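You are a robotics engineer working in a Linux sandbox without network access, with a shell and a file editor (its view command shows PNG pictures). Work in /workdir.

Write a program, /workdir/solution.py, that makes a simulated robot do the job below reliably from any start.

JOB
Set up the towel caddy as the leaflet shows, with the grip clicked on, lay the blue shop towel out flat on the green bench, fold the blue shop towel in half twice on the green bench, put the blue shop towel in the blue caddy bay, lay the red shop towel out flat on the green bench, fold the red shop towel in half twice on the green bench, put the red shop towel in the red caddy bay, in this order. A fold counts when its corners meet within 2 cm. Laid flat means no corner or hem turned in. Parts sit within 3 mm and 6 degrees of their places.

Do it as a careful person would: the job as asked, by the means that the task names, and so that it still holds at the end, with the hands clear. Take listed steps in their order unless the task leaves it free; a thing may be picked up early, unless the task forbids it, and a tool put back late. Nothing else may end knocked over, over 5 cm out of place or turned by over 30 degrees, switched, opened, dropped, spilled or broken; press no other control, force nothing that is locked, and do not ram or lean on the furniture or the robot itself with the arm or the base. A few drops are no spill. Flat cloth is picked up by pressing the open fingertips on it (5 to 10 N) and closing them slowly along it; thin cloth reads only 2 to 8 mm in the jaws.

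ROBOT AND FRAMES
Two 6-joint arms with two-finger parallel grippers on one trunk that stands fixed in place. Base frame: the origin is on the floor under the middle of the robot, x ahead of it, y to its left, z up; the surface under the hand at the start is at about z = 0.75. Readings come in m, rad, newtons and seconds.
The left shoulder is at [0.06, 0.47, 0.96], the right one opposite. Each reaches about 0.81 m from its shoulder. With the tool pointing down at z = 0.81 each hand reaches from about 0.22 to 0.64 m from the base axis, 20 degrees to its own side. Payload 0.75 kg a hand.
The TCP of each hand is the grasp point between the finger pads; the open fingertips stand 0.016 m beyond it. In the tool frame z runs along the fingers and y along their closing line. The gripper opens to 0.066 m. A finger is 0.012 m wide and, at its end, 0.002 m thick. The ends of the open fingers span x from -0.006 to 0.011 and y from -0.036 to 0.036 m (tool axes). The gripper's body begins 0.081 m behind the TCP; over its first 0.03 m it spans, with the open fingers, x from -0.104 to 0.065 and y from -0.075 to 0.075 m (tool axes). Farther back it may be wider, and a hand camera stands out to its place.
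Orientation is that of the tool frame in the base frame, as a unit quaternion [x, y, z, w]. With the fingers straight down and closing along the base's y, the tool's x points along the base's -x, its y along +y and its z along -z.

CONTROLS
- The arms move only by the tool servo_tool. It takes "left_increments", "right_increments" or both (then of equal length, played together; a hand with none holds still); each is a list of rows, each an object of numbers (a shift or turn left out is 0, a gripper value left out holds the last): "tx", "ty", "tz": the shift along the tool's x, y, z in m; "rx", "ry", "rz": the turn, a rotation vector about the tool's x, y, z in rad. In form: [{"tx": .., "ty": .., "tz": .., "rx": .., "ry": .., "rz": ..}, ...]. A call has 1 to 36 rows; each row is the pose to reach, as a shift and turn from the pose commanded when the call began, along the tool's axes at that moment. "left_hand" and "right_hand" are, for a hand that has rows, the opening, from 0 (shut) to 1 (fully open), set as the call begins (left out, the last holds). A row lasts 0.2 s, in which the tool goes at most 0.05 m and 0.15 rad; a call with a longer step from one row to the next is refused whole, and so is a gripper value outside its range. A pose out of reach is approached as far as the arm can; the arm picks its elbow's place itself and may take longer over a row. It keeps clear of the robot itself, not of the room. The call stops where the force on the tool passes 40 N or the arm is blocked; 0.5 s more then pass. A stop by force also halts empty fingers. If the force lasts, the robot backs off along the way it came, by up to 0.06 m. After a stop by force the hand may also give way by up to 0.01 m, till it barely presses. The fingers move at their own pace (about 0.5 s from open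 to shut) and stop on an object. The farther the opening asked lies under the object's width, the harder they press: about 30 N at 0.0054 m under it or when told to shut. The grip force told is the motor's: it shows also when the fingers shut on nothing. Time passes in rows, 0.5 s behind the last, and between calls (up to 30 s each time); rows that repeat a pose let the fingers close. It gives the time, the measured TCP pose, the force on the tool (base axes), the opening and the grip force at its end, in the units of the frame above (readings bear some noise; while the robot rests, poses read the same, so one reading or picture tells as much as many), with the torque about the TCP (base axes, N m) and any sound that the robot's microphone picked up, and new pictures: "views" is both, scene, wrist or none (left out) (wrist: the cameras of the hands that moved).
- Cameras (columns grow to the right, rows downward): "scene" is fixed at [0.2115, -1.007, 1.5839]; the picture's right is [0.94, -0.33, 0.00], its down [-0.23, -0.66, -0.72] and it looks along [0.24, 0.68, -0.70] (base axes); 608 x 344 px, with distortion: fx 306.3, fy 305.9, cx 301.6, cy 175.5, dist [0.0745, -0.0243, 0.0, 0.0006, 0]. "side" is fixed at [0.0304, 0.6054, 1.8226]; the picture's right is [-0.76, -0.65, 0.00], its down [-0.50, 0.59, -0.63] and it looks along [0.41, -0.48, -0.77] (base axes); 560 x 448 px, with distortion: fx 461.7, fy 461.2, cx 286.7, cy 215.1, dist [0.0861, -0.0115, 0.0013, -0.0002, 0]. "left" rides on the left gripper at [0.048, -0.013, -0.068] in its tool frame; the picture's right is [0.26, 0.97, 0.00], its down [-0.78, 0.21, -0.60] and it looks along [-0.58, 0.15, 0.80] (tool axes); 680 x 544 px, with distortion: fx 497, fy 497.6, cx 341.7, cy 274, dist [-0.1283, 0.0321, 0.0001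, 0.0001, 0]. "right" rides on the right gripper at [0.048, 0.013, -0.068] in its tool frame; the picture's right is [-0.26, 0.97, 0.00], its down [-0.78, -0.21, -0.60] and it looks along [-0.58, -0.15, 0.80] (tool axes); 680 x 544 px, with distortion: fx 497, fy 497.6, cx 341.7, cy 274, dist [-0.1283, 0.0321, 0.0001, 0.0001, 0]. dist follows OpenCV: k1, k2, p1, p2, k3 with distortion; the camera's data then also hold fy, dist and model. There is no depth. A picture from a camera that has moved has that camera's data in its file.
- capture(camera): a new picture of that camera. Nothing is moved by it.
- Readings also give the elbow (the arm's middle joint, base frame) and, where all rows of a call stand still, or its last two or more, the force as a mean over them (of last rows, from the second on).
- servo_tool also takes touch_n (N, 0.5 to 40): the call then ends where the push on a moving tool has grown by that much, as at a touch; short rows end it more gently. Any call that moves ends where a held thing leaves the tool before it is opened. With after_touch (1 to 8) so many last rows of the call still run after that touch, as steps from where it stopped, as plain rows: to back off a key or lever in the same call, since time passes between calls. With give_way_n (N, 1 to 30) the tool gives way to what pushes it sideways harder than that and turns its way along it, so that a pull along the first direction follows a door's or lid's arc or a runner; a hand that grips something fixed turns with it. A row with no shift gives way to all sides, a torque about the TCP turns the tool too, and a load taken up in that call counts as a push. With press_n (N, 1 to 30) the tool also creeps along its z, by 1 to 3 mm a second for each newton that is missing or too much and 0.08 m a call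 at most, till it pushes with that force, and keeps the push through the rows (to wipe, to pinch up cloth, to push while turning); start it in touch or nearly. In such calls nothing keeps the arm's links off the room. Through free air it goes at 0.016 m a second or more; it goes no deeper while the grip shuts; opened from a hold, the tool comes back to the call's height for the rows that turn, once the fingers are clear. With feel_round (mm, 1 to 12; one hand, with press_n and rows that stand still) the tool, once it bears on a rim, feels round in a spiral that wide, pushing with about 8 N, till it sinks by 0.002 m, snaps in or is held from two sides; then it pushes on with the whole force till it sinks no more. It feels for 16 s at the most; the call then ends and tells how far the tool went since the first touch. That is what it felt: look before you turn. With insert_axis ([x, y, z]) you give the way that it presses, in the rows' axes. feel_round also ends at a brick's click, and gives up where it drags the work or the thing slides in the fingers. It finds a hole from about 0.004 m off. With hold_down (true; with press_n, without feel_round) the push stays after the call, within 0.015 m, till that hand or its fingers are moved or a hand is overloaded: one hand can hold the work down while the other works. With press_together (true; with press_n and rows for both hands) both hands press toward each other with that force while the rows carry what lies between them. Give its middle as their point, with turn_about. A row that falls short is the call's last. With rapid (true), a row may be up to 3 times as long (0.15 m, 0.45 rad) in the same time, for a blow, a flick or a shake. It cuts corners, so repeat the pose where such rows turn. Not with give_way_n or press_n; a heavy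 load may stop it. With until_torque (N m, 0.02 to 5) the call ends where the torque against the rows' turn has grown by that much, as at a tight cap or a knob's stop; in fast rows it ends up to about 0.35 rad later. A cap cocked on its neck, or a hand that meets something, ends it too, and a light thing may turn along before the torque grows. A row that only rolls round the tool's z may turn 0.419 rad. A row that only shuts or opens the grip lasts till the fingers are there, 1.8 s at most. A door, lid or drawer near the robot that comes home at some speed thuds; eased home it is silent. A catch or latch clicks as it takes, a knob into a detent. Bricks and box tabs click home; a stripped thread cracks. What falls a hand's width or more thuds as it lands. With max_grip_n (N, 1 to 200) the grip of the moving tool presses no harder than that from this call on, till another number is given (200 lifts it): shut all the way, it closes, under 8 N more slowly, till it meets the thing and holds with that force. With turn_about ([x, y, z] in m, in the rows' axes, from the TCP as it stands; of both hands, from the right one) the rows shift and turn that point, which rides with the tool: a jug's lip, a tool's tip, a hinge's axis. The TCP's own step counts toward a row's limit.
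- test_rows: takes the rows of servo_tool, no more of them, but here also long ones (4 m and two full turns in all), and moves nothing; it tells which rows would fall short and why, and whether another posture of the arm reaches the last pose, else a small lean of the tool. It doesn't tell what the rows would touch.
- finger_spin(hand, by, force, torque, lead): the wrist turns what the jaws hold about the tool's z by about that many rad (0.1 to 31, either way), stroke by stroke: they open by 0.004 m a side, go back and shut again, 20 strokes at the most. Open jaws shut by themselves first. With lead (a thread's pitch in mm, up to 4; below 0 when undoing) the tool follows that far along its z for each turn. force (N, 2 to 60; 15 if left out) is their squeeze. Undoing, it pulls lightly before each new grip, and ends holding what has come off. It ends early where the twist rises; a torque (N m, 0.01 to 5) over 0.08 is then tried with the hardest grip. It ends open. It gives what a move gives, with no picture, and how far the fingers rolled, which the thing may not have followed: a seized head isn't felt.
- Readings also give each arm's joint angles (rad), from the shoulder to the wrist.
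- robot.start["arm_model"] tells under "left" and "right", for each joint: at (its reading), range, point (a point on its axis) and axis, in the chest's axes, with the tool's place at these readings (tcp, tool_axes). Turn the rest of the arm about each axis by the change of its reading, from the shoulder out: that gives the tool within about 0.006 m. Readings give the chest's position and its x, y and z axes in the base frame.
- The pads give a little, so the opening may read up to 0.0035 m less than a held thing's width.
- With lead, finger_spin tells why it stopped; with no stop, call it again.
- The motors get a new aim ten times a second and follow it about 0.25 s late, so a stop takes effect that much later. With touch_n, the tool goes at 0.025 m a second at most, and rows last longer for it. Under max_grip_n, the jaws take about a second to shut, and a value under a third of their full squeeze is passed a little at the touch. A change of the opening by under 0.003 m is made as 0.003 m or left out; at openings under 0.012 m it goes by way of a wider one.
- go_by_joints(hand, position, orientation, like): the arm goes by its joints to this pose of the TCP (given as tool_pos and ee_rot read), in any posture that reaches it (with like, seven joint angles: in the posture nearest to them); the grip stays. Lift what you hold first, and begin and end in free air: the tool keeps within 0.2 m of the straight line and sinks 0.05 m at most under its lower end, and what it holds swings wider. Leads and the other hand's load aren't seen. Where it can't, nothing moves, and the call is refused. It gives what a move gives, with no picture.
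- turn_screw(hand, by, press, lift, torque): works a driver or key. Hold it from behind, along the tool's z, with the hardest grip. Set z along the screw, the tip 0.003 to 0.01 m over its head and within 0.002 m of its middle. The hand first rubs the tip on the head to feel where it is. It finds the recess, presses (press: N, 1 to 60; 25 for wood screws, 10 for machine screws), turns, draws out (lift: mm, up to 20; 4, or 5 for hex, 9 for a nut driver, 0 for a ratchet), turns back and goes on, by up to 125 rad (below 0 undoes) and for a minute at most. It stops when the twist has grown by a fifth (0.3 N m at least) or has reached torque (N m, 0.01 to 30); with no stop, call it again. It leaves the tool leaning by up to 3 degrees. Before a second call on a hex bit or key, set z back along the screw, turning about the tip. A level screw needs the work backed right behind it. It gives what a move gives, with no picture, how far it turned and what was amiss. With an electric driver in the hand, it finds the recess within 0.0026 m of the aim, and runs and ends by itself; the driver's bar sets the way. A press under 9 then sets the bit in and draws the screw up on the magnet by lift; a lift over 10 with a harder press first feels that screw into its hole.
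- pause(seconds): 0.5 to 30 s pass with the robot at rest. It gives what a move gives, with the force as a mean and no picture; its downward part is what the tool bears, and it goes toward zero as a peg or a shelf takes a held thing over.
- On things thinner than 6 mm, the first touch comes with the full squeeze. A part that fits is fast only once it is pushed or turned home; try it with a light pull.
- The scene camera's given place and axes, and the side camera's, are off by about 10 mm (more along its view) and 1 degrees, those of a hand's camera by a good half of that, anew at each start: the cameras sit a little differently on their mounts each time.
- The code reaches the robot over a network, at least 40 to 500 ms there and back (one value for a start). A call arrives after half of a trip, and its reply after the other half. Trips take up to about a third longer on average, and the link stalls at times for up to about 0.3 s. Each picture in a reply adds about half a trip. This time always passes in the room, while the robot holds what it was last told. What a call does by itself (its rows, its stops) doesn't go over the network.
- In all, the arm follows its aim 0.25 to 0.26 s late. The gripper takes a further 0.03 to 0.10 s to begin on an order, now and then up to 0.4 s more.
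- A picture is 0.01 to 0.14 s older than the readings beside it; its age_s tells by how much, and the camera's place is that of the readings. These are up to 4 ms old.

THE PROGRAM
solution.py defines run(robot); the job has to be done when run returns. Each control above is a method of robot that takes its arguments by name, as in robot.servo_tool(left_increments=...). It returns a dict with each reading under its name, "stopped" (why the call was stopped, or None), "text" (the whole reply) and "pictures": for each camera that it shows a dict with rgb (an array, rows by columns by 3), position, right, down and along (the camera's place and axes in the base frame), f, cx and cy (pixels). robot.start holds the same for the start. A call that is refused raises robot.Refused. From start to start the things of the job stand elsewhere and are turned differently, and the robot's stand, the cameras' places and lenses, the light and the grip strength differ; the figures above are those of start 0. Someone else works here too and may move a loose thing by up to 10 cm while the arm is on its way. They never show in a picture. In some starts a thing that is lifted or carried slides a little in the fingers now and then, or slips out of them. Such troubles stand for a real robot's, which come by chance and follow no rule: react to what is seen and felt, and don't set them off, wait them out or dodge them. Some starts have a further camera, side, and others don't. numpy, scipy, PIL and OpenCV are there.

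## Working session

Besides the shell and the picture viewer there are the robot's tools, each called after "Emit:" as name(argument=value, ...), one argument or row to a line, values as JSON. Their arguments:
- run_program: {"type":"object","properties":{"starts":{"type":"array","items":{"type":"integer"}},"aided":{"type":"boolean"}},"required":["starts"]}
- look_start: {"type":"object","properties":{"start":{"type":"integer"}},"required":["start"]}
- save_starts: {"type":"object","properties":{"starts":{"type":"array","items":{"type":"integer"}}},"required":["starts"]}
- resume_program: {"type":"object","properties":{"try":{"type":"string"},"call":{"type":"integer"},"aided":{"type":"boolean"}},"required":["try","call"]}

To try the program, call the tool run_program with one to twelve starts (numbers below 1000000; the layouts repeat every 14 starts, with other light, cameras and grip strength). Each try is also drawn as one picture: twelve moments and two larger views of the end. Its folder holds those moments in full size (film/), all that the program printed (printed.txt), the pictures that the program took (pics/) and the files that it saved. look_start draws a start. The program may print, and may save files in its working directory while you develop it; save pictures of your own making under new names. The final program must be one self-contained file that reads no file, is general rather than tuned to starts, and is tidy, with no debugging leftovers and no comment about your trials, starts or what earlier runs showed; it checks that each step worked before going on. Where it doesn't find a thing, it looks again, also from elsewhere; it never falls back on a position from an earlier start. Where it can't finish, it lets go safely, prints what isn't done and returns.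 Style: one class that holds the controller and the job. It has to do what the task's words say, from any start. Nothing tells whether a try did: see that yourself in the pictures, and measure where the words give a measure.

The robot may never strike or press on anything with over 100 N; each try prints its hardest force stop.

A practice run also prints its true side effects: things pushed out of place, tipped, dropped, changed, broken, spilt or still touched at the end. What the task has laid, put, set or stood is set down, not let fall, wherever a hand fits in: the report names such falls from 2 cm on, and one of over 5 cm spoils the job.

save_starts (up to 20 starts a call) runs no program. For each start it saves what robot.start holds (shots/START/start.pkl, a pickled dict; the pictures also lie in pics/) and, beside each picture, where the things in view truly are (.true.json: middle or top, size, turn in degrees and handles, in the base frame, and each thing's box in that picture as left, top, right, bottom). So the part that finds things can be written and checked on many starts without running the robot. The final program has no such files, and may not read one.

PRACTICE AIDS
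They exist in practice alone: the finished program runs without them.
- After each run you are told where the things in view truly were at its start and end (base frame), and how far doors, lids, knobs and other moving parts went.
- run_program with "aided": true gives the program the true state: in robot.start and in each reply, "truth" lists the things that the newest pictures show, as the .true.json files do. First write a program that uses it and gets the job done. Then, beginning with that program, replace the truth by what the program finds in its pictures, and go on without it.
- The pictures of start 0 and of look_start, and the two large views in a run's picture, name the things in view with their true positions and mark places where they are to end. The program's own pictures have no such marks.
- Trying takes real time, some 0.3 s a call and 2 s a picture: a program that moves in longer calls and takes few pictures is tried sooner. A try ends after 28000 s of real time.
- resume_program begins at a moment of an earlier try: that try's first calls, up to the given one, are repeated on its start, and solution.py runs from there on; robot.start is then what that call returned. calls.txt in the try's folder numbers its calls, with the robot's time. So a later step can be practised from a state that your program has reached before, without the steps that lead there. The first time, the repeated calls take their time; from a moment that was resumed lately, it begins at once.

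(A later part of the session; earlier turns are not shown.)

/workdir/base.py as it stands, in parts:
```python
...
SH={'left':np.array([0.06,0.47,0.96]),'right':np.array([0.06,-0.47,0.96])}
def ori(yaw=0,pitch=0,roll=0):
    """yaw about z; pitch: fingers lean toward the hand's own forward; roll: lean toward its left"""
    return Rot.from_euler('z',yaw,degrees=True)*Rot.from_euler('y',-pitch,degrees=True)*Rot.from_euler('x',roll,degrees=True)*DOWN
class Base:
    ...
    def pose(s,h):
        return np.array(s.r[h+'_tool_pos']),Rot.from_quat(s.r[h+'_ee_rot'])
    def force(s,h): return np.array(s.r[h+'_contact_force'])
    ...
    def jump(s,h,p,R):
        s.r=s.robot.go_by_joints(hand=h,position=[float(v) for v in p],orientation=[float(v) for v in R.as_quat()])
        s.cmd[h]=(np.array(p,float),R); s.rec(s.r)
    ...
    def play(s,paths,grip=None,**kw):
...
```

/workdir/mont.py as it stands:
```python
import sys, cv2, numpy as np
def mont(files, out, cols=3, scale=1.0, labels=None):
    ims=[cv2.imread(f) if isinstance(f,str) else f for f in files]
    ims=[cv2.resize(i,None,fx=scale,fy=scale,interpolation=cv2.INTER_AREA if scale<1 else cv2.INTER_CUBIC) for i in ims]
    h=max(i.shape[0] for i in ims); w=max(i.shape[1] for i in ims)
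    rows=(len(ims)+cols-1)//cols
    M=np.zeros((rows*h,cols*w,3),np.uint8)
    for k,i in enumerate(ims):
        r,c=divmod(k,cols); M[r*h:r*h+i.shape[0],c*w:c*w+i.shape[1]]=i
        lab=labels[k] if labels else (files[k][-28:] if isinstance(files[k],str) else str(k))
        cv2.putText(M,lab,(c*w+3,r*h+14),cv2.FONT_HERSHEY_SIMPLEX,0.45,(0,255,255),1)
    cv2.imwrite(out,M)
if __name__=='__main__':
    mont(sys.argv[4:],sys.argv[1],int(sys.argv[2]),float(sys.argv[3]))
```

```bash
cd /workdir; grep -v -E "^(left|right|chest|time_s)" runs/003_start0/printed.txt | cut -c1-260; python3 - <<'E'
import cv2,glob
from mont import mont
fs=sorted(glob.glob('runs/003_start0/pics/*_left.png'))[1:]
ims=[cv2.rotate(cv2.imread(f),cv2.ROTATE_180) for f in fs]
mont(ims[:6],'v/a.png',3,1.0,[f[-13:] for f in fs[:6]])
E
```

```text
           t=1.9 real=2 l p=[0.2996 0.2499 0.9393] e=[ -0.4  -0.1 -10.7] er=[ 1.5  1.6 -0. ] F=[10.5 -9.7  0.5] w=0.066 g=0.1 
taken  [{'name': 'towel caddy', 'centre': [0.417, -0.388, 0.772], 'size': [0.202, 0.412, 0.045], 'yaw': -86.0, 'tilt': 0, 'foot_top_z': [0.75, 0.795]}, {'name': 'caddy divider', 'centre': [0.607, -0.374, 0.792], 'size': [0.188, 0.008, 0.072], 'yaw': -86.0, 'ti
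           t=4.5 real=5 l p=[0.4778 0.2794 0.9246] e=[-2.2 -0.6 -5.4] er=[ 0.3  0.7 -0.2] F=[-19.1   6.4  -3.2] w=0.066 g=0.0 
dict_keys(['stopped', 'text', 'time_s', 'left_tool_pos', 'left_ee_rot', 'left_contact_force', 'left_torque', 'left_gripper_width', 'left_gripper_force', 'left_joint angles', 'left_elbow', 'right_tool_pos', 'right_ee_rot', 'right_contact_force', 'right_torque',
           t=6.5 real=8 l p=[0.4452 0.2835 0.8225] e=[ -4.8   3.5 -17.5] er=[0.9 2.7 0.1] F=[15.1 -6.  -5.2] w=0.066 g=0.1 
           t=9.0 real=12 l p=[0.2779 0.2044 0.8379] e=[ -2.1   4.4 -12.1] er=[ 1.5  1.3 -0.1] F=[10.3 -9.  -4.7] w=0.066 g=0.1 
           t=11.8 real=15 l p=[0.3488 0.0043 0.8436] e=[-1.2  4.3 -6.4] er=[0.7 0.9 0.2] F=[-10.3  18.6   0.1] w=0.066 g=0.0 
x          t=12.9 real=17 l p=[0.3497 0.0028 0.8437] e=[-1.3  2.8 -6.3] er=[0.8 0.8 0.2] F=[-7.6 13.9  0.2] w=0.066 g=0.0 
x          t=13.9 real=17 l p=[0.3499 0.0029 0.8435] e=[-2.1  2.9 -6.5] er=[0.8 0.8 0.2] F=[-2.   3.4  3.3] w=0.066 g=0.0 
x          t=15.0 real=18 l p=[0.35   0.0029 0.8434] e=[-3.   2.9 -6.6] er=[0.8 0.8 0.2] F=[-10.   14.8   1.4] w=0.066 g=0.1 
x          t=16.0 real=19 l p=[0.3506 0.0021 0.8428] e=[-3.4  2.1 -7.2] er=[0.7 0.7 0.2] F=[-12.7  19.1  -0.1] w=0.066 g=0.1 
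x          t=17.1 real=20 l p=[0.3512 0.0018 0.8423] e=[-3.8  1.8 -7.7] er=[0.7 0.7 0.2] F=[-13.8  19.5   0.2] w=0.066 g=0.0 
x          t=18.3 real=21 l p=[0.3523 0.0021 0.8424] e=[-3.7  2.1 -7.6] er=[0.7 0.7 0.3] F=[-12.5  19.3   0.1] w=0.066 g=0.1 
x          t=19.3 real=22 l p=[0.3525 0.0021 0.8424] e=[-2.5  2.1 -7.6] er=[0.7 0.7 0.3] F=[-10.8  15.6   0.4] w=0.066 g=0.0 
x          t=20.4 real=23 l p=[0.3526 0.002  0.8424] e=[-1.4  2.  -7.6] er=[0.7 0.6 0.3] F=[-10.3  17.2   0.4] w=0.066 g=0.0 
x          t=21.5 real=23 l p=[0.3526 0.002  0.8424] e=[-0.4  2.  -7.6] er=[0.7 0.6 0.3] F=[-3.   4.5  1. ] w=0.066 g=0.1 
x          t=22.6 real=24 l p=[0.3519 0.0027 0.8412] e=[-0.1  2.7 -8.8] er=[0.8 0.8 0.3] F=[ 5.3 -6.9  4.2] w=0.066 g=0.0 
x          t=23.6 real=26 l p=[0.3511 0.0038 0.8396] e=[  0.1   3.8 -10.4] er=[1.  0.8 0.2] F=[ 7.  -8.7  2.8] w=0.066 g=0.0 
x          t=24.7 real=26 l p=[0.3497 0.0036 0.838 ] e=[ -0.3   3.6 -12. ] er=[1.1 0.9 0.2] F=[ 3.8 -3.8  2.5] w=0.066 g=0.1 
x          t=25.8 real=27 l p=[0.3486 0.0045 0.8357] e=[ -0.4   4.5 -14.3] er=[1.3 1.  0.2] F=[  7.5 -11.    1.8] w=0.066 g=0.0 
x          t=26.8 real=28 l p=[0.3477 0.0041 0.8354] e=[ -0.3   4.1 -14.6] er=[1.3 1.  0.2] F=[  7.9 -11.2   1.5] w=0.066 g=0.0 
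z          t=27.9 real=29 l p=[0.3473 0.0038 0.8353] e=[ -0.7   3.8 -16.7] er=[1.3 1.  0.2] F=[ 5.6 -6.9 -0.6] w=0.066 g=0.1 
z          t=28.9 real=30 l p=[0.3466 0.0037 0.8356] e=[ -1.4   3.7 -18.4] er=[1.4 1.  0.2] F=[ 3.9 -3.1 -2.1] w=0.066 g=0.1 
z          t=29.9 real=31 l p=[0.346  0.0043 0.8354] e=[ -2.    4.3 -20.6] er=[1.6 1.1 0.1] F=[ 0.6 -0.2 -3.9] w=0.066 g=0.0 
z          t=31.0 real=32 l p=[0.3453 0.0051 0.8361] e=[ -2.7   5.1 -21.9] er=[1.8 1.3 0.2] F=[-2.1  2.9 -4.9] w=0.066 g=0.0 
z          t=32.1 real=33 l p=[0.3451 0.006  0.8366] e=[ -2.9   6.  -23.4] er=[2.1 1.5 0.2] F=[-4.2  7.2 -5.5] w=0.066 g=0.0 
z          t=33.1 real=34 l p=[0.3449 0.006  0.8375] e=[ -3.1   6.  -24.5] er=[2.1 1.5 0.2] F=[-2.9  5.3 -6.2] w=0.066 g=0.0 
z          t=34.1 real=35 l p=[0.3453 0.0054 0.8397] e=[ -2.7   5.4 -24.3] er=[2.1 1.5 0.2] F=[-1.8  4.  -4.9] w=0.066 g=0.0 
z          t=35.2 real=36 l p=[0.3452 0.0056 0.8404] e=[ -2.8   5.6 -25.6] er=[2.2 1.5 0.2] F=[-0.1 -0.3 -5.4] w=0.066 g=0.2 
z          t=36.2 real=36 l p=[0.3453 0.0055 0.8407] e=[ -2.7   5.5 -23.3] er=[2.1 1.5 0.2] F=[-0.4  1.3 -4.1] w=0.066 g=0.0 
z          t=37.2 real=37 l p=[0.3453 0.005  0.8411] e=[ -2.7   5.  -20.9] er=[1.9 1.4 0.1] F=[  8.6 -14.6  -0.6] w=0.066 g=0.2 
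z          t=38.2 real=38 l p=[0.3458 0.0045 0.8403] e=[ -2.2   4.5 -19.7] er=[1.8 1.3 0.2] F=[  9.5 -15.2  -0.3] w=0.066 g=0.1 
z          t=39.4 real=39 l p=[0.346  0.004  0.8403] e=[ -2.    4.  -17.7] er=[1.7 1.1 0.2] F=[  9.6 -15.1   1. ] w=0.066 g=0.0 
z          t=40.4 real=40 l p=[0.3458 0.0044 0.8389] e=[ -2.2   4.4 -17.1] er=[1.6 1.1 0.2] F=[  9.4 -14.1   0.6] w=0.066 g=0.0 
z          t=41.5 real=41 l p=[0.3457 0.004  0.8381] e=[ -2.3   4.  -15.9] er=[1.5 1.1 0.2] F=[  8.4 -14.    1.1] w=0.066 g=0.1 
z          t=42.6 real=42 l p=[0.3454 0.0042 0.8362] e=[ -2.6   4.2 -15.8] er=[1.5 1.1 0.2] F=[  8.1 -13.1   1.1] w=0.066 g=0.1 
z          t=43.7 real=42 l p=[0.3454 0.0042 0.8361] e=[ -2.6   4.2 -13.9] er=[1.5 1.1 0.2] F=[ 0.4 -0.5  0.5] w=0.066 g=0.0 
           t=45.0 real=44 l p=[0.3474 0.0011 0.7881] e=[-2.6  1.1 -1.9] er=[0.5 0.5 0.2] F=[ 2.3 -3.4  4.4] w=0.066 g=0.1 
STOP stopped in row 2 (left hand): the force on the tool changed by as much as was asked; the commanded pose now lies on the row's line, as far along as the tool got
touch      t=46.4 real=46 l p=[0.347  0.0025 0.7835] e=[0. 0. 0.] er=[0. 0. 0.] F=[ 2.5 -3.2 -1.8] w=0.066 g=0.0 stopped in row 2 (left hand): the force on the tool changed by as much as was asked; the commanded pose now lies on the row's line, as far along as
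stopped in row 2 (left hand): the force on the tool changed by as much as was asked; the commanded pose now lies on the row's line, as far along as the tool got
still      t=48.0 real=47 l p=[0.3462 0.0047 0.7837] e=[-0.8  2.2  0.2] er=[ 0.6  0.2 -0. ] F=[-2.5  5.4 -1.3] w=0.066 g=0.1 
press      t=50.8 real=50 l p=[0.3478 0.0016 0.7736] e=[ 0.8 -0.9 -9.9] er=[-0.2 -0.2 -0. ] F=[-0.6  0.5  4.3] w=0.066 g=0.2 
press shut t=53.5 real=53 l p=[0.3483 0.0013 0.765 ] e=[  1.3  -1.2 -18.5] er=[-0.3 -0.2 -0. ] F=[ 0.1  1.9 16.3] w=0.0 g=23.3 
up         t=55.3 real=56 l p=[0.3437 0.0084 0.7806] e=[ -3.3   5.9 -52.9] er=[ 1.5  0.8 -0. ] F=[ 6.9 -9.9 -7.7] w=0.0 g=23.3 
```

View /workdir/v/a.png

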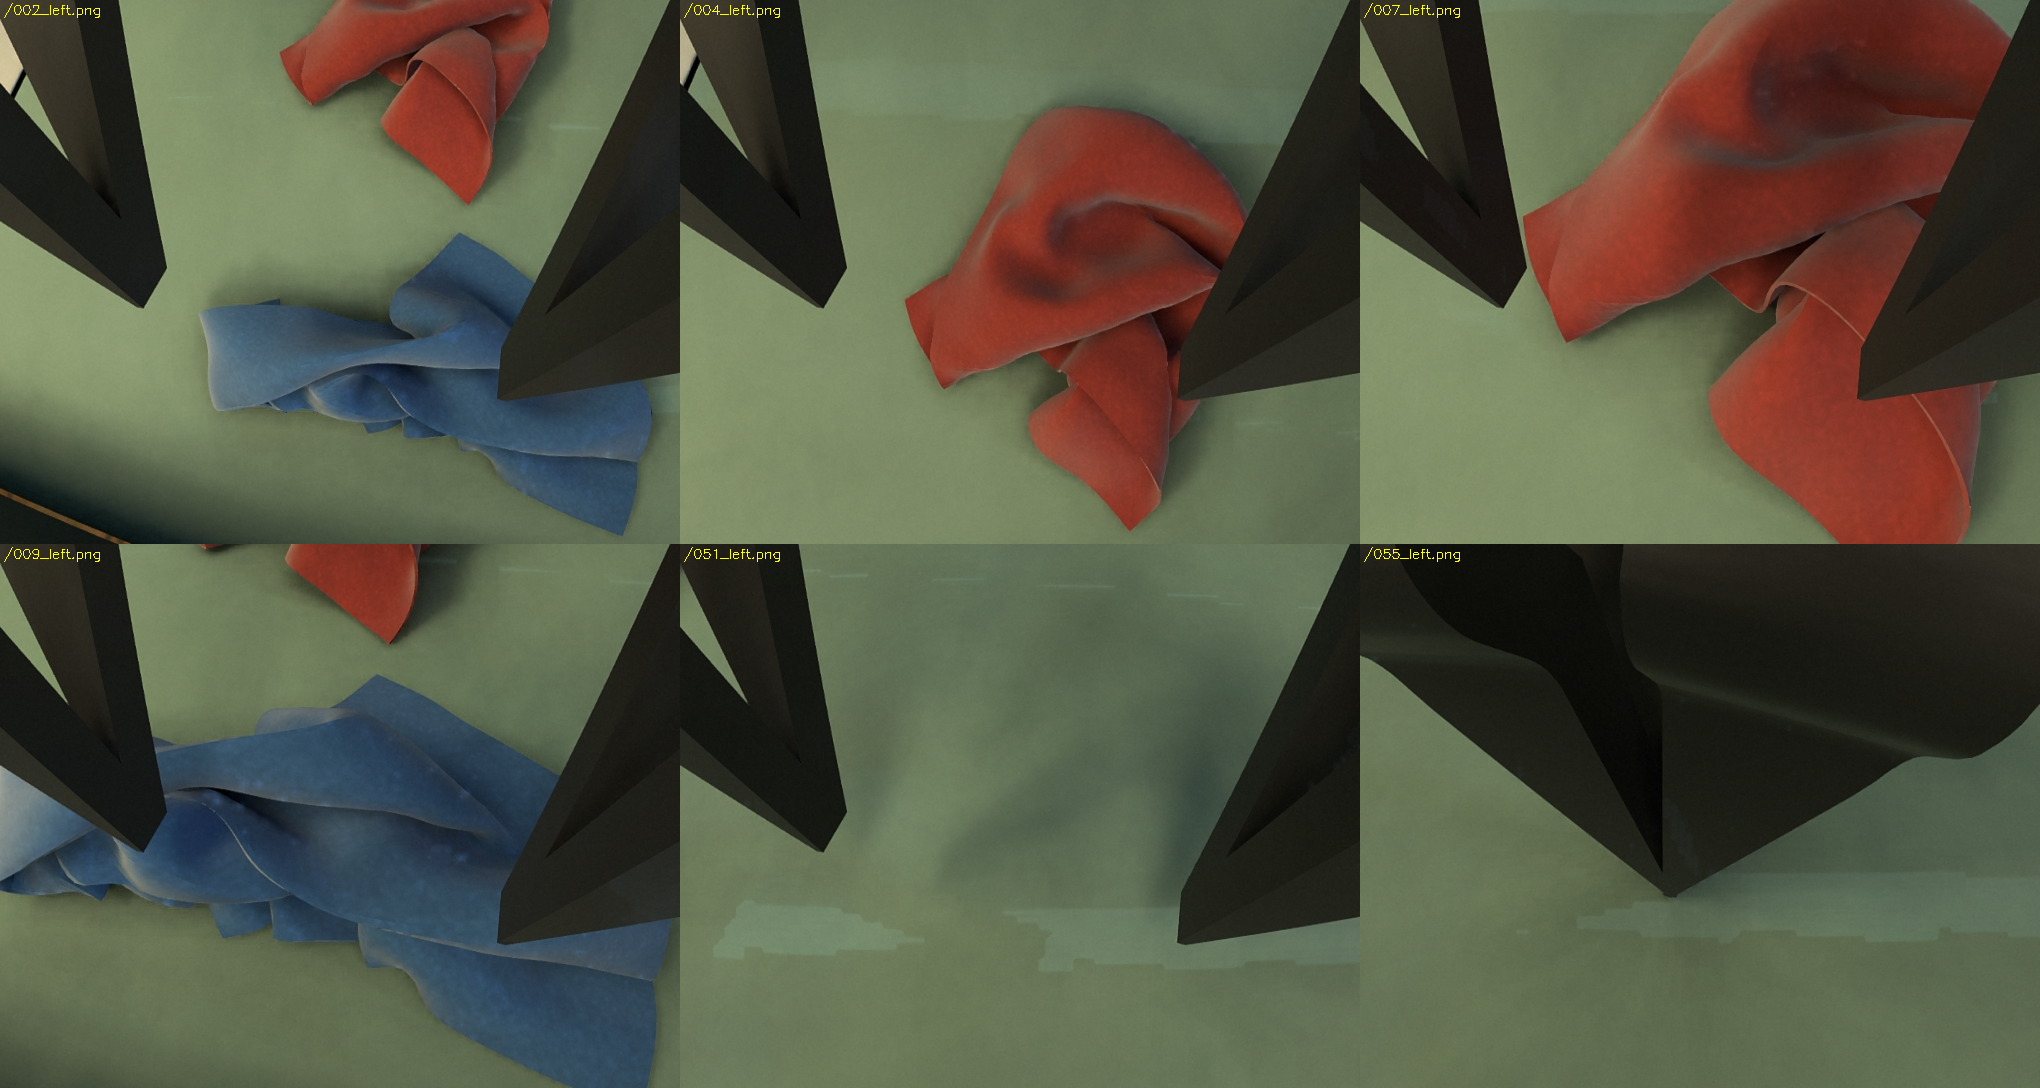

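```bash
cd /workdir; cat >> base.py <<'E'

JI=[0,1,3,4,5,6]
class Arm:
    def __init__(s,m):
        s.q0=np.array(m['at'])[JI]; s.pt=np.array(m['point'])[JI]+[0,0,0.96]
        s.ax=np.array(m['axis'])[JI]; s.ax/=np.linalg.norm(s.ax,axis=1)[:,None]
        s.tcp=np.array(m['tcp'])+[0,0,0.96]; s.R0=Rot.from_matrix(np.array(m['tool_axes']).T).as_matrix()
        s.lim=np.array(m['range'])[JI]
    def fk(s,q,jac=False):
        R=np.eye(3); t=np.zeros(3); A=[];P=[]
        for i in range(6):
            A.append(R@s.ax[i]); P.append(R@s.pt[i]+t)
            Ri=cv2.Rodrigues(s.ax[i]*(q[i]-s.q0[i]))[0]
            t=t+R@(s.pt[i]-Ri@s.pt[i]); R=R@Ri
        p=R@s.tcp+t; R=R@s.R0
        if jac:
            A=np.array(A); return p,R,np.vstack([np.cross(A,p-np.array(P)).T,A.T])
        return p,Rot.from_matrix(R)
    def ik(s,p,R,q):
        q=np.array(q,float); Rm=R.as_matrix()
        for _ in range(30):
            pp,RR,J=s.fk(q,True)
            e=np.r_[p-pp,cv2.Rodrigues(Rm@RR.T)[0].ravel()]
            if np.abs(e).max()<2e-6: break
            dq=np.linalg.solve(J.T@J+1e-6*np.eye(6),J.T@e)
            q+=dq*min(1,0.4/np.abs(dq).max())
        return q
E
cat > solution.py <<'E'
import sys; sys.path.insert(0,'/workdir')
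from base import *
def run(robot):
    s=Base(robot)
    A={h:Arm(robot.start['arm_model'][h]) for h in SH}
    D=[]
    Q=lambda h: np.array(s.r[h+'_joint angles'])[JI]
    def cmd(qs,n=1,hold=0):
        paths={}
        for h in qs:
            qa=cur[h]
            paths[h]=[A[h].fk(qa+(qs[h]-qa)*min(1,k/n)) for k in range(1,n+1+hold)]
            cur[h]=qs[h].copy()
        s.play(paths)
        for h in qs:
            p,R=s.pose(h)
            D.append((h,s.r['time_s'],qs[h].copy(),Q(h),A[h].ik(p,R,Q(h)),s.force(h),np.array(s.r[h+'_torque'])))
    for P in ([0.42,0.35,0.95],[0.27,0.32,0.93]):
        s.jump('left',P,ori()); s.jump('right',np.array(P)*[1,-1,1],ori())
        cur={h:A[h].ik(*s.cmd[h],Q(h)) for h in SH}
        base={h:cur[h].copy() for h in SH}
        for amp in [0.1,0.105,0.11,0.09,0.08,0.07,0.06,0.05,0.04,0.02,0,-0.1,-0.105,-0.11,-0.09,-0.08,-0.07,-0.06,-0.05,-0.04,-0.02,0]:
            cmd({h:base[h]+amp*np.array([1,1,-1,1,1,1]) for h in SH},n=3 if abs(amp)==0.1 else 1)
        cmd({h:base[h]+0.08*np.array([1,1,-1,1,1,1]) for h in SH},n=3)
        for k in range(4): cmd(dict(cur),n=1,hold=5*k)
        cmd({h:base[h] for h in SH},n=3)
        for k in range(4): cmd(dict(cur),n=1,hold=5*k)
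    pickle.dump(D,open('D.pkl','wb'))
    print(time.time()-s.t0)
E
```

```text
(no output)
```

Emit:
run_program(
  starts=[0,1,2],
)

```text
start 0: the program ran to its end; ended at 102 s after 68 calls; force stops 0; side effects: none; picture: runs/004_start0/film.png
truly, at the start (base frame, m): towel caddy middle [0.417, -0.388, 0.772], turned -86.0 degrees; caddy divider middle [0.607, -0.374, 0.792], turned -86.0 degrees; blue name clip middle [0.28, -0.398, 0.776], turned -86.0 degrees; red name clip middle [0.375, -0.391, 0.776], turned -86.0 degrees; divider grip middle [0.467, -0.384, 0.769], turned -86.0 degrees; blue shop towel middle [0.297, 0.231, 0.768], its own corners [[0.32, 0.31, 0.751], [0.263, 0.245, 0.751], [0.245, 0.111, 0.751], [0.38, 0.222, 0.751]], 24% lying open; green bench top [0.52, -0.05, 0.75], turned -90.0 degrees; blue caddy bay top [0.318, -0.395, 0.756], turned -86.0 degrees; red shop towel middle [0.499, 0.257, 0.767], its own corners [[0.396, 0.22, 0.752], [0.456, 0.223, 0.751], [0.594, 0.3, 0.751], [0.478, 0.359, 0.751]], 28% lying open; red caddy bay top [0.511, -0.381, 0.756], turned -86.0 degrees
truly, at the end (base frame, m): towel caddy middle [0.417, -0.388, 0.772], turned -86.0 degrees; caddy divider middle [0.607, -0.374, 0.792], turned -86.0 degrees; blue name clip middle [0.28, -0.398, 0.776], turned -86.0 degrees; red name clip middle [0.375, -0.391, 0.776], turned -86.0 degrees; divider grip middle [0.467, -0.384, 0.769], turned -86.0 degrees; blue shop towel middle [0.297, 0.231, 0.768], its own corners [[0.32, 0.31, 0.751], [0.263, 0.245, 0.751], [0.245, 0.111, 0.751], [0.38, 0.222, 0.751]], 24% lying open; green bench top [0.52, -0.05, 0.75], turned -90.0 degrees; blue caddy bay top [0.318, -0.395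, 0.756], turned -86.0 degrees; red shop towel middle [0.499, 0.257, 0.767], its own corners [[0.396, 0.22, 0.752], [0.456, 0.223, 0.751], [0.594, 0.3, 0.751], [0.478, 0.359, 0.751]], 28% lying open; red caddy bay top [0.511, -0.381, 0.756], turned -86.0 degrees
102.90050196647644

start 1: the program ran to its end; ended at 84 s after 68 calls; force stops 0; side effects: none; picture: runs/004_start1/film.png
truly, at the start (base frame, m): towel caddy middle [0.417, -0.382, 0.772], turned -82.0 degrees; caddy divider middle [0.605, -0.355, 0.792], turned -82.0 degrees; blue name clip middle [0.28, -0.401, 0.776], turned -82.0 degrees; red name clip middle [0.375, -0.388, 0.776], turned -82.0 degrees; divider grip middle [0.466, -0.375, 0.769], turned -82.0 degrees; blue shop towel middle [0.296, 0.231, 0.768], its own corners [[0.32, 0.31, 0.751], [0.263, 0.245, 0.751], [0.245, 0.111, 0.751], [0.38, 0.222, 0.751]], 24% lying open; green bench top [0.52, -0.05, 0.75], turned -90.0 degrees; blue caddy bay top [0.318, -0.396, 0.756], turned -82.0 degrees; red shop towel middle [0.499, 0.257, 0.767], its own corners [[0.396, 0.221, 0.752], [0.456, 0.223, 0.751], [0.594, 0.3, 0.751], [0.478, 0.359, 0.751]], 28% lying open; red caddy bay top [0.51, -0.369, 0.756], turned -82.0 degrees; towel caddy leaflet middle [0.759, -0.38, 0.883], turned -90.0 degrees; mug middle [0.39, -0.77, 0.972], turned -120.0 degrees
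truly, at the end (base frame, m): towel caddy middle [0.417, -0.382, 0.772], turned -82.0 degrees; caddy divider middle [0.605, -0.355, 0.792], turned -82.0 degrees; blue name clip middle [0.28, -0.401, 0.776], turned -82.0 degrees; red name clip middle [0.375, -0.388, 0.776], turned -82.0 degrees; divider grip middle [0.466, -0.375, 0.769], turned -82.0 degrees; blue shop towel middle [0.296, 0.231, 0.768], its own corners [[0.32, 0.31, 0.751], [0.263, 0.245, 0.751], [0.245, 0.111, 0.751], [0.38, 0.222, 0.751]], 24% lying open; green bench top [0.52, -0.05, 0.75], turned -90.0 degrees; blue caddy bay top [0.318, -0.396, 0.756], turned -82.0 degrees; red shop towel middle [0.499, 0.257, 0.767], its own corners [[0.396, 0.221, 0.752], [0.456, 0.223, 0.751], [0.594, 0.3, 0.751], [0.478, 0.359, 0.751]], 28% lying open; red caddy bay top [0.51, -0.369, 0.756], turned -82.0 degrees
91.21443319320679

start 2: the program ran to its end; ended at 81 s after 68 calls; force stops 0; side effects: none; picture: runs/004_start2/film.png
truly, at the start (base frame, m): towel caddy middle [0.427, -0.388, 0.772], turned -96.0 degrees; caddy divider middle [0.616, -0.408, 0.792], turned -96.0 degrees; blue name clip middle [0.29, -0.374, 0.776], turned -96.0 degrees; red name clip middle [0.385, -0.384, 0.776], turned -96.0 degrees; divider grip middle [0.477, -0.393, 0.769], turned -96.0 degrees; blue shop towel middle [0.297, 0.231, 0.768], its own corners [[0.32, 0.31, 0.751], [0.263, 0.245, 0.751], [0.245, 0.111, 0.751], [0.38, 0.222, 0.751]], 24% lying open; green bench top [0.52, -0.05, 0.75], turned -90.0 degrees; blue caddy bay top [0.328, -0.378, 0.756], turned -96.0 degrees; red shop towel middle [0.499, 0.257, 0.767], its own corners [[0.396, 0.22, 0.752], [0.456, 0.223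, 0.751], [0.594, 0.3, 0.751], [0.478, 0.359, 0.751]], 28% lying open; red caddy bay top [0.52, -0.398, 0.756], turned -96.0 degrees
truly, at the end (base frame, m): towel caddy middle [0.427, -0.388, 0.772], turned -96.0 degrees; caddy divider middle [0.616, -0.408, 0.792], turned -96.0 degrees; blue name clip middle [0.29, -0.374, 0.776], turned -96.0 degrees; red name clip middle [0.385, -0.384, 0.776], turned -96.0 degrees; divider grip middle [0.477, -0.393, 0.769], turned -96.0 degrees; blue shop towel middle [0.297, 0.231, 0.768], its own corners [[0.32, 0.31, 0.751], [0.263, 0.245, 0.751], [0.245, 0.111, 0.751], [0.38, 0.222, 0.751]], 24% lying open; green bench top [0.52, -0.05, 0.75], turned -90.0 degrees; blue caddy bay top [0.328, -0.378, 0.756], turned -96.0 degrees; red shop towel middle [0.499, 0.257, 0.767], its own corners [[0.396, 0.22, 0.752], [0.456, 0.223, 0.751], [0.594, 0.3, 0.751], [0.478, 0.359, 0.751]], 28% lying open; red caddy bay top [0.52, -0.398, 0.756], turned -96.0 degrees
88.71502375602722
```

```bash
cd /workdir; ls -la --time-style=full-iso runs/004_start*/solution.py runs/004_start*/D.pkl; python3 - <<'E'
import pickle,numpy as np
np.set_printoptions(linewidth=200,suppress=True,precision=1)
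D=pickle.load(open('runs/004_start0/D.pkl','rb'))
for h,t,qc,q,qi,F,T in D:
    if h=='right': print(f'{t:5.1f}',(qc[0]*1000).round(),'err',((qi-qc)*1000).round(),'ik-q',((qi-q)*1000).round(),F)
E
```

```text
-rw-r--r-- 1 agent agent 45701 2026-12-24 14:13:50.847275453 +0000 runs/004_start0/D.pkl
-rw-r--r-- 1 agent agent  1341 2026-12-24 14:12:07.139820605 +0000 runs/004_start0/solution.py
-rw-r--r-- 1 agent agent 45701 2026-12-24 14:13:36.021113404 +0000 runs/004_start1/D.pkl
-rw-r--r-- 1 agent agent  1341 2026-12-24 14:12:03.906578793 +0000 runs/004_start1/solution.py
-rw-r--r-- 1 agent agent 45701 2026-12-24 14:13:36.839320533 +0000 runs/004_start2/D.pkl
-rw-r--r-- 1 agent agent  1341 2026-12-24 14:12:07.308514306 +0000 runs/004_start2/solution.py
  5.0 422.0 err [ -4.  -3.  20.  -2. -10.  -7.] ik-q [-1.  0.  1.  0. -0. -0.] [-13.4  -7.   -3.7]
  6.0 427.0 err [-3. -1. 17. -4. -9. -1.] ik-q [-0.  0.  2. -1. -2.  1.] [-12.7  -7.   -2.5]
  7.0 432.0 err [-2.  0. 16. -2. -6. -2.] ik-q [ 1. -0.  2.  0. -2.  0.] [-13.4  -7.3  -2.2]
  8.1 412.0 err [ 5. 22. -5. -0.  8.  2.] ik-q [-0.  2. -2.  1.  2. -1.] [9.2 4.8 2.5]
  9.1 402.0 err [ 2. 32. -4.  6.  7.  1.] ik-q [-2.  1.  0.  2. -0. -1.] [11.9  6.9  1.5]
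 10.2 392.0 err [ 5. 39. -2. -2.  5. 12.] ik-q [ 1. -1. -1.  0. -1.  2.] [16.4  7.1 -0.6]
 11.3 382.0 err [ 6. 40. -4. -3.  4.  5.] ik-q [ 0. -0.  1. -0. -2.  0.] [16.5  7.2  0.1]
 12.3 372.0 err [ 3. 42. -6. -0.  5.  7.] ik-q [-0.  0. -0.  1. -0.  1.] [15.   7.7 -0.6]
 13.4 362.0 err [ 3. 40. -4.  2.  5.  1.] ik-q [-0.  0. -0.  2. -2.  1.] [16.5  6.2 -0.5]
 14.4 342.0 err [ 5. 38. -4.  2.  2. 10.] ik-q [-0. -1. -1.  1.  1. -0.] [15.2  7.2 -0.5]
 15.5 322.0 err [ 5. 40. -7.  2. 11.  8.] ik-q [ 1.  0.  1.  1.  0. -1.] [15.8  5.9  0. ]
 16.9 222.0 err [ 8. 35. -5.  2.  9.  9.] ik-q [ 1.  0.  0. -2. -0.  0.] [15.8  5.3  1.1]
 18.1 217.0 err [ 4. 30.  0.  2.  1.  1.] ik-q [-1. -1.  1.  0. -0. -1.] [15.9  3.8  0.6]
 19.3 212.0 err [ 3. 35. -4.  6.  6.  0.] ik-q [ 2. -0.  0. -1. -0.  0.] [13.7  4.4  0.4]
 20.4 232.0 err [-1. 14. 15. -7. -2. -1.] ik-q [ 1. -1.  0. -0. -2. -1.] [-7.3 -3.  -5.8]
 21.4 242.0 err [-4.  4. 20. -1. -6. -3.] ik-q [ 1. -1.  1. -1. -1. -1.] [-7.4 -3.7 -4.6]
 22.5 252.0 err [-4.  1. 13. -3. -1. -7.] ik-q [-1. -1.  1.  2. -2. -2.] [-13.   -4.4  -4.2]
 23.6 262.0 err [ -6.  -3.  20.  -2. -10.  -5.] ik-q [-2. -2.  2.  1. -2. -1.] [-13.5  -4.6  -3.2]
 24.7 272.0 err [-1.  0. 17. -6. -7. -5.] ik-q [-1. -1.  1. -0. -1. -1.] [-13.   -3.8  -2.9]
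 25.9 282.0 err [-4.  3. 14. -4. -3. -2.] ik-q [-1. -1.  2.  2. -2. -0.] [-10.6  -4.1  -2.7]
 26.9 302.0 err [-6.  1. 17. -1. -9. -7.] ik-q [ 1. -1.  1. -2. -2.  1.] [-12.9  -4.6  -3.5]
 28.0 322.0 err [ -4.   1.  19.  -5. -10.  -2.] ik-q [ 1.  0. -0. -2. -2.  1.] [-12.9  -5.7  -4. ]
 29.4 402.0 err [-3.  4. 10. -6. -0. -2.] ik-q [ 0. -1.  0. -1. -1.  1.] [-12.7  -6.2  -3.4]
 30.5 402.0 err [-3.  6.  8. -4.  1. -2.] ik-q [ 1. -1.  0. -0.  0. -1.] [-12.4  -6.7  -2.6]
 32.6 402.0 err [-3.  7.  6. -4.  2. -2.] ik-q [-1.  0.  0. -0.  0. -1.] [-10.9  -5.   -1.5]
 35.6 402.0 err [-2.  8.  5. -4.  3. -1.] ik-q [-1.  1.  1. -0.  1. -0.] [-8.8 -4.7  0.1]
 39.6 402.0 err [-2.  9.  3. -4.  3. -1.] ik-q [-0.  0.  0. -0.  2.  0.] [-6.9 -4.1 -0.5]
 41.2 322.0 err [-1. 33.  4.  3. -3. -2.] ik-q [-0. -1.  1.  1. -2. -0.] [15.9  6.9 -0.5]
 42.2 322.0 err [-2. 33.  5.  3. -3. -5.] ik-q [-1. -0.  2.  1. -2. -2.] [14.4  6.2  0.7]
 44.3 322.0 err [-2. 32.  6.  3. -3. -5.] ik-q [-1. -1.  1.  1. -2. -2.] [12.5  5.4 -0.5]
 47.4 322.0 err [-2. 30.  7.  3. -5. -3.] ik-q [ 1. -1.  1.  1. -3.  0.] [11.6  4.8 -0.9]
 51.5 322.0 err [-2. 29.  8.  3. -4. -3.] ik-q [ 0.  0. -0.  1. -1. -0.] [ 9.4  3.5 -1.8]
 56.1 720.0 err [-7. -3. 14. -7. -4. -5.] ik-q [-0. -1. -1.  1.  0.  0.] [-6.7 -8.  -1.8]
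 57.1 725.0 err [-5. -0. 12. -4.  0. -3.] ik-q [ 1.  0. -1. -2.  0.  3.] [-8.3 -7.4 -2.7]
 58.2 730.0 err [-6. -2. 15. -4. -5. -6.] ik-q [-0.  1. -0.  1.  0.  1.] [-7.9 -9.  -2. ]
 59.2 710.0 err [ 5. 18. -5.  1.  5.  3.] ik-q [-1.  1. -0.  1. -0. -0.] [5.3 6.7 3. ]
 60.3 700.0 err [ 2. 26. -2.  3.  6.  5.] ik-q [ 0. -1.  0. -1. -0.  2.] [9.2 9.2 0.1]
 61.5 690.0 err [ 2. 31. -4.  2.  7. -2.] ik-q [ 1.  1.  0. -0. -1. -0.] [ 9.8  9.5 -0.5]
 62.5 680.0 err [ 3. 22.  3.  2. -2.  6.] ik-q [-1. -1.  1.  1. -2. -1.] [ 9.8  9.6 -0.2]
 63.7 670.0 err [ 2. 25. -0.  3.  5.  1.] ik-q [-2.  0.  0.  2.  1. -2.] [10.7  9.2 -0.3]
 64.7 660.0 err [-1. 25. -0.  4.  6.  2.] ik-q [-0. -0.  0. -0. -0. -2.] [ 8.5  8.6 -1. ]
 65.8 640.0 err [ 2. 28. -5.  2.  9.  4.] ik-q [-2.  0. -0. -1.  1. -0.] [ 9.5  9.2 -0.4]
 66.8 620.0 err [ 1. 22.  2.  3.  1.  2.] ik-q [ 0. -1.  1. -1. -1.  1.] [10.2  8.6 -0.1]
 68.3 520.0 err [ 2. 27. -5.  1. 10.  2.] ik-q [ 1.  0. -1. -1.  0.  1.] [10.4  6.5  0.6]
 69.3 515.0 err [ 3. 20.  3.  6.  2.  7.] ik-q [ 1.  1.  0. -1.  1.  3.] [10.4  7.3  0.1]
 70.3 510.0 err [-1. 18.  3.  8.  1. -5.] ik-q [-1. -1. -1.  1. -1. -4.] [10.9  6.8  0.1]
 71.4 530.0 err [-6. -1. 11. -2.  1. -7.] ik-q [-0.  1.  1.  1.  0. -2.] [-8.1 -6.9 -3.2]
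 72.4 540.0 err [-5. -2. 12. -2.  1. -3.] ik-q [ 1.  1. -1.  0. -1.  2.] [-8.3 -7.1 -4. ]
 73.5 550.0 err [-6. -4. 14. -3. -2. -2.] ik-q [-0. -0.  0. -2. -1.  2.] [-8.  -6.6 -5. ]
 74.5 560.0 err [-6. -4. 18. -0. -8. -9.] ik-q [ 1. -0. -1. -1. -0.  2.] [-8.6 -6.9 -2.8]
 75.6 570.0 err [-5. -3. 14. -4. -2. -5.] ik-q [-0. -1.  1.  0. -2. -1.] [-8.5 -7.5 -3.4]
 76.6 580.0 err [-2. -5. 16. -3. -3.  0.] ik-q [-0. -1.  0.  1.  0.  1.] [-8.8 -7.2 -3.7]
 77.7 600.0 err [ 1. -3. 15. -8. -4.  4.] ik-q [ 1.  1. -1.  0.  0.  2.] [-8.4 -6.7 -3.8]
 78.8 620.0 err [-0. -0. 13. -8. -5. -1.] ik-q [-0.  1. -1. -2.  2.  3.] [-7.7 -7.9 -3.1]
 80.3 700.0 err [-5. -2. 14. -4. -4. -5.] ik-q [-0.  0.  1.  1.  1. -1.] [-8.4 -7.9 -3. ]
 81.3 700.0 err [-5.  0. 12. -3. -2. -5.] ik-q [-0. -1.  1.  3. -1. -1.] [-7.4 -7.8 -3.4]
 83.5 700.0 err [-3.  3.  8. -4.  0. -5.] ik-q [ 1.  2. -2. -1.  1. -1.] [-7.3 -6.  -2.2]
 86.6 700.0 err [-1.  3.  7. -6.  0. -3.] ik-q [ 1. -0. -2. -2. -1.  1.] [-5.1 -5.1 -0.6]
 90.7 700.0 err [-2.  2.  5. -4.  1. -4.] ik-q [ 0. -1. -1. -1. -0.  0.] [-4.4 -4.   0.2]
 92.1 620.0 err [ 4. 27. -4.  2. 10.  7.] ik-q [-1.  0. -0.  1. -1. -0.] [10.1  8.4  0. ]
 93.1 620.0 err [ 4. 27. -2. -1.  6.  9.] ik-q [ 2. -1.  1. -2. -1.  1.] [9.9 8.4 0.2]
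 95.2 620.0 err [ 4. 26. -1. -1.  5.  8.] ik-q [ 1.  0.  2. -0. -1.  0.] [ 9.1  7.1 -1.3]
 98.2 620.0 err [ 3. 25. -0. -1.  5.  8.] ik-q [ 1. -0.  0. -0. -1. -0.] [ 7.3  6.8 -1.6]
102.3 620.0 err [ 3. 24.  1. -1.  5.  7.] ik-q [ 0. -0. -1. -0. -1. -1.] [ 5.7  5.8 -1.8]
```

```bash
cd /workdir; python3 - <<'E'
import pickle,numpy as np
from base import *
np.set_printoptions(linewidth=200,suppress=True,precision=2)
for st in range(3):
  D=pickle.load(open(f'runs/004_start{st}/D.pkl','rb'))
  S=pickle.load(open(f'shots/{st}/start.pkl','rb'))
  for h in SH:
    A=Arm(S['arm_model'][h])
    d=[x for x in D if x[0]==h]
    for part in (d[:33],d[33:]):
        tau=np.array([A.fk(x[4],True)[2].T@np.r_[x[5],x[6]] for x in part]); err=np.array([x[4]-x[2] for x in part]); q=np.array([x[4] for x in part])
        out=[]
        for j in range(6):
            X=np.c_[err[:,j],np.ones(len(q)),q[:,0]-q[:,0].mean()]
            c=np.linalg.lstsq(X,tau[:,j],rcond=None)[0]
            out.append(f'K={c[0]:5.0f} b={-c[1]/c[0]*1000:4.0f} f={np.percentile(tau[:,j],10):5.2f}..{np.percentile(tau[:,j],90):4.2f} r={np.std(X@c-tau[:,j]):.2f}')
        print(st,h[0],' | '.join(out))
E
```

```text
0 l K=   56 b=  -0 f=-0.31..0.43 r=0.22 | K=  -27 b=  39 f=-0.18..1.20 r=0.33 | K=  450 b=   6 f=-4.60..4.50 r=1.99 | K=   58 b=  -1 f=-0.40..0.30 r=0.15 | K= -363 b=  -2 f=-2.72..2.14 r=1.24 | K=   11 b=   1 f=-0.08..0.07 r=0.04
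0 l K=   67 b=  -1 f=-0.48..0.33 r=0.23 | K=  -23 b=  24 f=-0.22..0.90 r=0.29 | K=  428 b=   6 f=-3.99..4.07 r=0.83 | K=   80 b=  -1 f=-0.47..0.48 r=0.26 | K= -245 b=  -1 f=-2.13..1.67 r=0.92 | K=    9 b=  -1 f=-0.08..0.09 r=0.06
0 r K=   54 b=  -0 f=-0.45..0.45 r=0.30 | K=  -32 b=  33 f=-0.32..1.39 r=0.42 | K=  429 b=   7 f=-4.97..4.90 r=2.10 | K=   71 b=  -1 f=-0.48..0.41 r=0.22 | K= -270 b=  -1 f=-3.09..2.48 r=1.88 | K=    8 b=  -1 f=-0.08..0.08 r=0.06
0 r K=   45 b=  -1 f=-0.44..0.28 r=0.20 | K=  -31 b=  23 f=-0.16..0.97 r=0.27 | K=  504 b=   6 f=-4.17..4.40 r=1.36 | K=   71 b=  -1 f=-0.37..0.42 r=0.20 | K= -330 b=   1 f=-2.30..1.95 r=1.21 | K=   11 b=  -0 f=-0.08..0.10 r=0.05
1 l K=   54 b=  -1 f=-0.44..0.50 r=0.26 | K=  -24 b=  39 f=-0.23..1.09 r=0.41 | K=  474 b=   5 f=-5.09..4.85 r=1.12 | K=   61 b=  -2 f=-0.32..0.38 r=0.22 | K= -378 b=   1 f=-3.07..2.50 r=1.17 | K=    9 b=  -2 f=-0.06..0.08 r=0.04
1 l K=   35 b=  -1 f=-0.42..0.39 r=0.21 | K=  -30 b=  23 f=-0.29..0.93 r=0.25 | K=  517 b=   4 f=-4.65..4.31 r=0.85 | K=   79 b=  -0 f=-0.43..0.40 r=0.23 | K= -314 b=   0 f=-2.47..1.90 r=1.06 | K=    7 b=  -1 f=-0.07..0.08 r=0.05
1 r K=   20 b=  -4 f=-0.33..0.49 r=0.34 | K=  -35 b=  32 f=-0.42..1.37 r=0.44 | K=  384 b=   7 f=-5.33..5.09 r=2.59 | K=   41 b=  -1 f=-0.24..0.31 r=0.15 | K= -253 b=  -2 f=-3.26..2.68 r=2.13 | K=    8 b=  -0 f=-0.07..0.08 r=0.06
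1 r K=   36 b=   1 f=-0.32..0.34 r=0.21 | K=  -34 b=  22 f=-0.28..1.02 r=0.29 | K=  439 b=   6 f=-4.55..4.69 r=1.37 | K=   65 b=  -1 f=-0.37..0.43 r=0.19 | K= -303 b=  -2 f=-2.47..2.06 r=1.01 | K=    4 b=   0 f=-0.09..0.09 r=0.07
2 l K=   47 b=  -0 f=-0.38..0.38 r=0.25 | K=  -39 b=  31 f=-0.46..1.45 r=0.40 | K=  515 b=   4 f=-4.99..5.17 r=0.98 | K=   52 b=   0 f=-0.44..0.33 r=0.20 | K= -459 b=   1 f=-3.02..2.64 r=1.22 | K=    8 b=  -0 f=-0.09..0.07 r=0.05
2 l K=   33 b=   0 f=-0.30..0.36 r=0.23 | K=  -43 b=  19 f=-0.40..1.14 r=0.33 | K=  448 b=   6 f=-4.40..4.63 r=1.06 | K=   55 b=  -1 f=-0.45..0.38 r=0.20 | K= -367 b=  -1 f=-2.36..1.98 r=0.76 | K=    3 b=   5 f=-0.10..0.07 r=0.06
2 r K=   47 b=  -0 f=-0.41..0.42 r=0.31 | K=  -45 b=  28 f=-0.47..1.43 r=0.41 | K=  525 b=   6 f=-5.08..5.16 r=1.70 | K=   51 b=  -1 f=-0.43..0.38 r=0.18 | K= -358 b=  -2 f=-2.96..2.61 r=1.71 | K=   10 b=   0 f=-0.07..0.07 r=0.05
2 r K=   37 b=  -1 f=-0.28..0.30 r=0.19 | K=  -49 b=  18 f=-0.43..1.12 r=0.24 | K=  477 b=   5 f=-4.23..4.47 r=1.33 | K=   83 b=   0 f=-0.38..0.38 r=0.15 | K= -282 b=   1 f=-2.27..1.94 r=1.27 | K=    7 b=  -3 f=-0.07..0.08 r=0.06
```

```bash
cd /workdir; python3 - <<'E'
import pickle,numpy as np
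from base import *
np.set_printoptions(linewidth=200,suppress=True,precision=2)
for st in range(3):
  D=pickle.load(open(f'runs/004_start{st}/D.pkl','rb'))
  S=pickle.load(open(f'shots/{st}/start.pkl','rb'))
  for h in SH:
    A=Arm(S['arm_model'][h])
    d=[x for x in D if x[0]==h]
    for part in (d[:33],d[33:]):
        tau=np.array([A.fk(x[4],True)[2].T@np.r_[x[5],0,0,0] for x in part]); err=np.array([x[4]-x[2] for x in part]); q=np.array([x[4] for x in part])
        out=[]
        for j in range(3):
            X=np.c_[err[:,j],np.ones(len(q)),q[:,0]-q[:,0].mean()]
            c=np.linalg.lstsq(X,tau[:,j],rcond=None)[0]
            out.append(f'K={c[0]:5.0f} b={-c[1]/c[0]*1000:4.0f} f={np.percentile(tau[:,j],10):5.2f}..{np.percentile(tau[:,j],90):4.2f} r={np.std(X@c-tau[:,j]):.2f}')
        # any-direction regression
        X=np.c_[err[:,1],err[:,2],err[:,4],np.ones(len(q))]
        o=[]
        for y in (tau[:,1],tau[:,2]):
            c=np.linalg.lstsq(X,y,rcond=None)[0]; o.append((c[:3].round(),round(np.std(X@c-y),2)))
        print(st,h[0],' | '.join(out),o, 'errs',(np.percentile(err,10,axis=0)*1000).round(),(np.percentile(err,90,axis=0)*1000).round())
E
```

```text
0 l K=   71 b=  -0 f=-0.37..0.45 r=0.24 | K=  -50 b=  31 f=-0.63..1.60 r=0.40 | K=  493 b=   6 f=-5.03..4.91 r=2.18 [(array([-29.,  13., -55.]), np.float64(0.43)), (array([-246., -100., -174.]), np.float64(0.99))] errs [-5. -0. -2. -6. -9. -6.] [ 3. 39. 17.  5.  4.  5.]
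0 l K=   84 b=  -1 f=-0.57..0.39 r=0.26 | K=  -48 b=  17 f=-0.62..1.32 r=0.37 | K=  474 b=   6 f=-4.37..4.47 r=0.90 [(array([ 30., 198.,  75.]), np.float64(0.25)), (array([-126.,  331.,  115.]), np.float64(0.52))] errs [-5. -5. -4. -5. -6. -6.] [ 4. 27. 16.  4.  7.  5.]
0 r K=   66 b=  -1 f=-0.54..0.53 r=0.33 | K=  -50 b=  28 f=-0.59..1.71 r=0.47 | K=  458 b=   7 f=-5.30..5.24 r=2.25 [(array([  9., 181., 120.]), np.float64(0.36)), (array([-213.,  268.,  256.]), np.float64(0.96))] errs [-4. -1. -5. -6. -9. -5.] [ 5. 40. 19.  3.  7.  8.]
0 r K=   62 b=  -1 f=-0.51..0.35 r=0.23 | K=  -54 b=  18 f=-0.49..1.30 r=0.34 | K=  544 b=   6 f=-4.52..4.72 r=1.47 [(array([ -1., 169., 122.]), np.float64(0.19)), (array([-260.,  269.,  304.]), np.float64(0.8))] errs [-6. -3. -4. -4. -4. -5.] [ 4. 27. 15.  3.  7.  7.]
1 l K=   64 b=  -1 f=-0.51..0.57 r=0.29 | K=  -43 b=  30 f=-0.61..1.46 r=0.51 | K=  512 b=   5 f=-5.48..5.24 r=1.20 [(array([ 23., 125., -10.]), np.float64(0.44)), (array([-115.,  279.,  -19.]), np.float64(1.06))] errs [-6. -1. -5. -6. -6. -6.] [ 4. 40. 16.  2. 10.  6.]
1 l K=   44 b=  -1 f=-0.49..0.47 r=0.25 | K=  -54 b=  18 f=-0.69..1.31 r=0.28 | K=  562 b=   4 f=-5.02..4.71 r=0.92 [(array([  7., 161.,  67.]), np.float64(0.18)), (array([-217.,  186.,   45.]), np.float64(0.54))] errs [ -9.  -3.  -5.  -4.  -6. -10.] [ 7. 30. 14.  5.  9.  7.]
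1 r K=   30 b=  -3 f=-0.41..0.54 r=0.37 | K=  -50 b=  28 f=-0.72..1.67 r=0.52 | K=  408 b=   7 f=-5.65..5.39 r=2.73 [(array([-10., 132., 120.]), np.float64(0.44)), (array([-219.,  215.,  272.]), np.float64(1.1))] errs [-2. -0. -6. -5. -8. -3.] [ 4. 41. 19.  6.  5.  4.]
1 r K=   50 b=   1 f=-0.40..0.46 r=0.26 | K=  -53 b=  19 f=-0.61..1.32 r=0.35 | K=  469 b=   6 f=-4.89..5.01 r=1.47 [(array([-19.,  92.,  55.]), np.float64(0.32)), (array([-232.,  203.,  150.]), np.float64(1.01))] errs [ -3.  -4.  -4.  -6. -11.  -3.] [ 5. 31. 17.  5.  7.  7.]
2 l K=   61 b=  -0 f=-0.44..0.41 r=0.27 | K=  -56 b=  27 f=-0.77..1.75 r=0.45 | K=  548 b=   4 f=-5.31..5.47 r=1.04 [(array([ 16., 166.,  51.]), np.float64(0.34)), (array([-132.,  331.,   51.]), np.float64(0.81))] errs [-5. -0. -5. -5. -5. -7.] [ 4. 38. 15.  5.  7.  5.]
2 l K=   42 b=   1 f=-0.37..0.40 r=0.28 | K=  -66 b=  17 f=-0.70..1.46 r=0.37 | K=  480 b=   6 f=-4.72..4.96 r=1.13 [(array([  9., 151.,  69.]), np.float64(0.3)), (array([-210.,  252.,  140.]), np.float64(0.9))] errs [-2. -3. -4. -7. -6. -3.] [ 5. 27. 17.  4.  6.  6.]
2 r K=   61 b=   0 f=-0.45..0.48 r=0.35 | K=  -65 b=  25 f=-0.81..1.74 r=0.48 | K=  561 b=   6 f=-5.42..5.49 r=1.80 [(array([  6., 209., 134.]), np.float64(0.31)), (array([-195.,  342.,  209.]), np.float64(0.96))] errs [-3.  3. -4. -8. -7. -3.] [ 3. 37. 16.  4.  7.  4.]
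2 r K=   48 b=  -1 f=-0.34..0.37 r=0.23 | K=  -75 b=  16 f=-0.74..1.41 r=0.27 | K=  513 b=   5 f=-4.53..4.77 r=1.43 [(array([-12., 142.,  84.]), np.float64(0.18)), (array([-305.,  178.,  197.]), np.float64(0.69))] errs [-5. -4. -4. -6. -5. -7.] [ 3. 25. 16.  5.  6.  1.]
```

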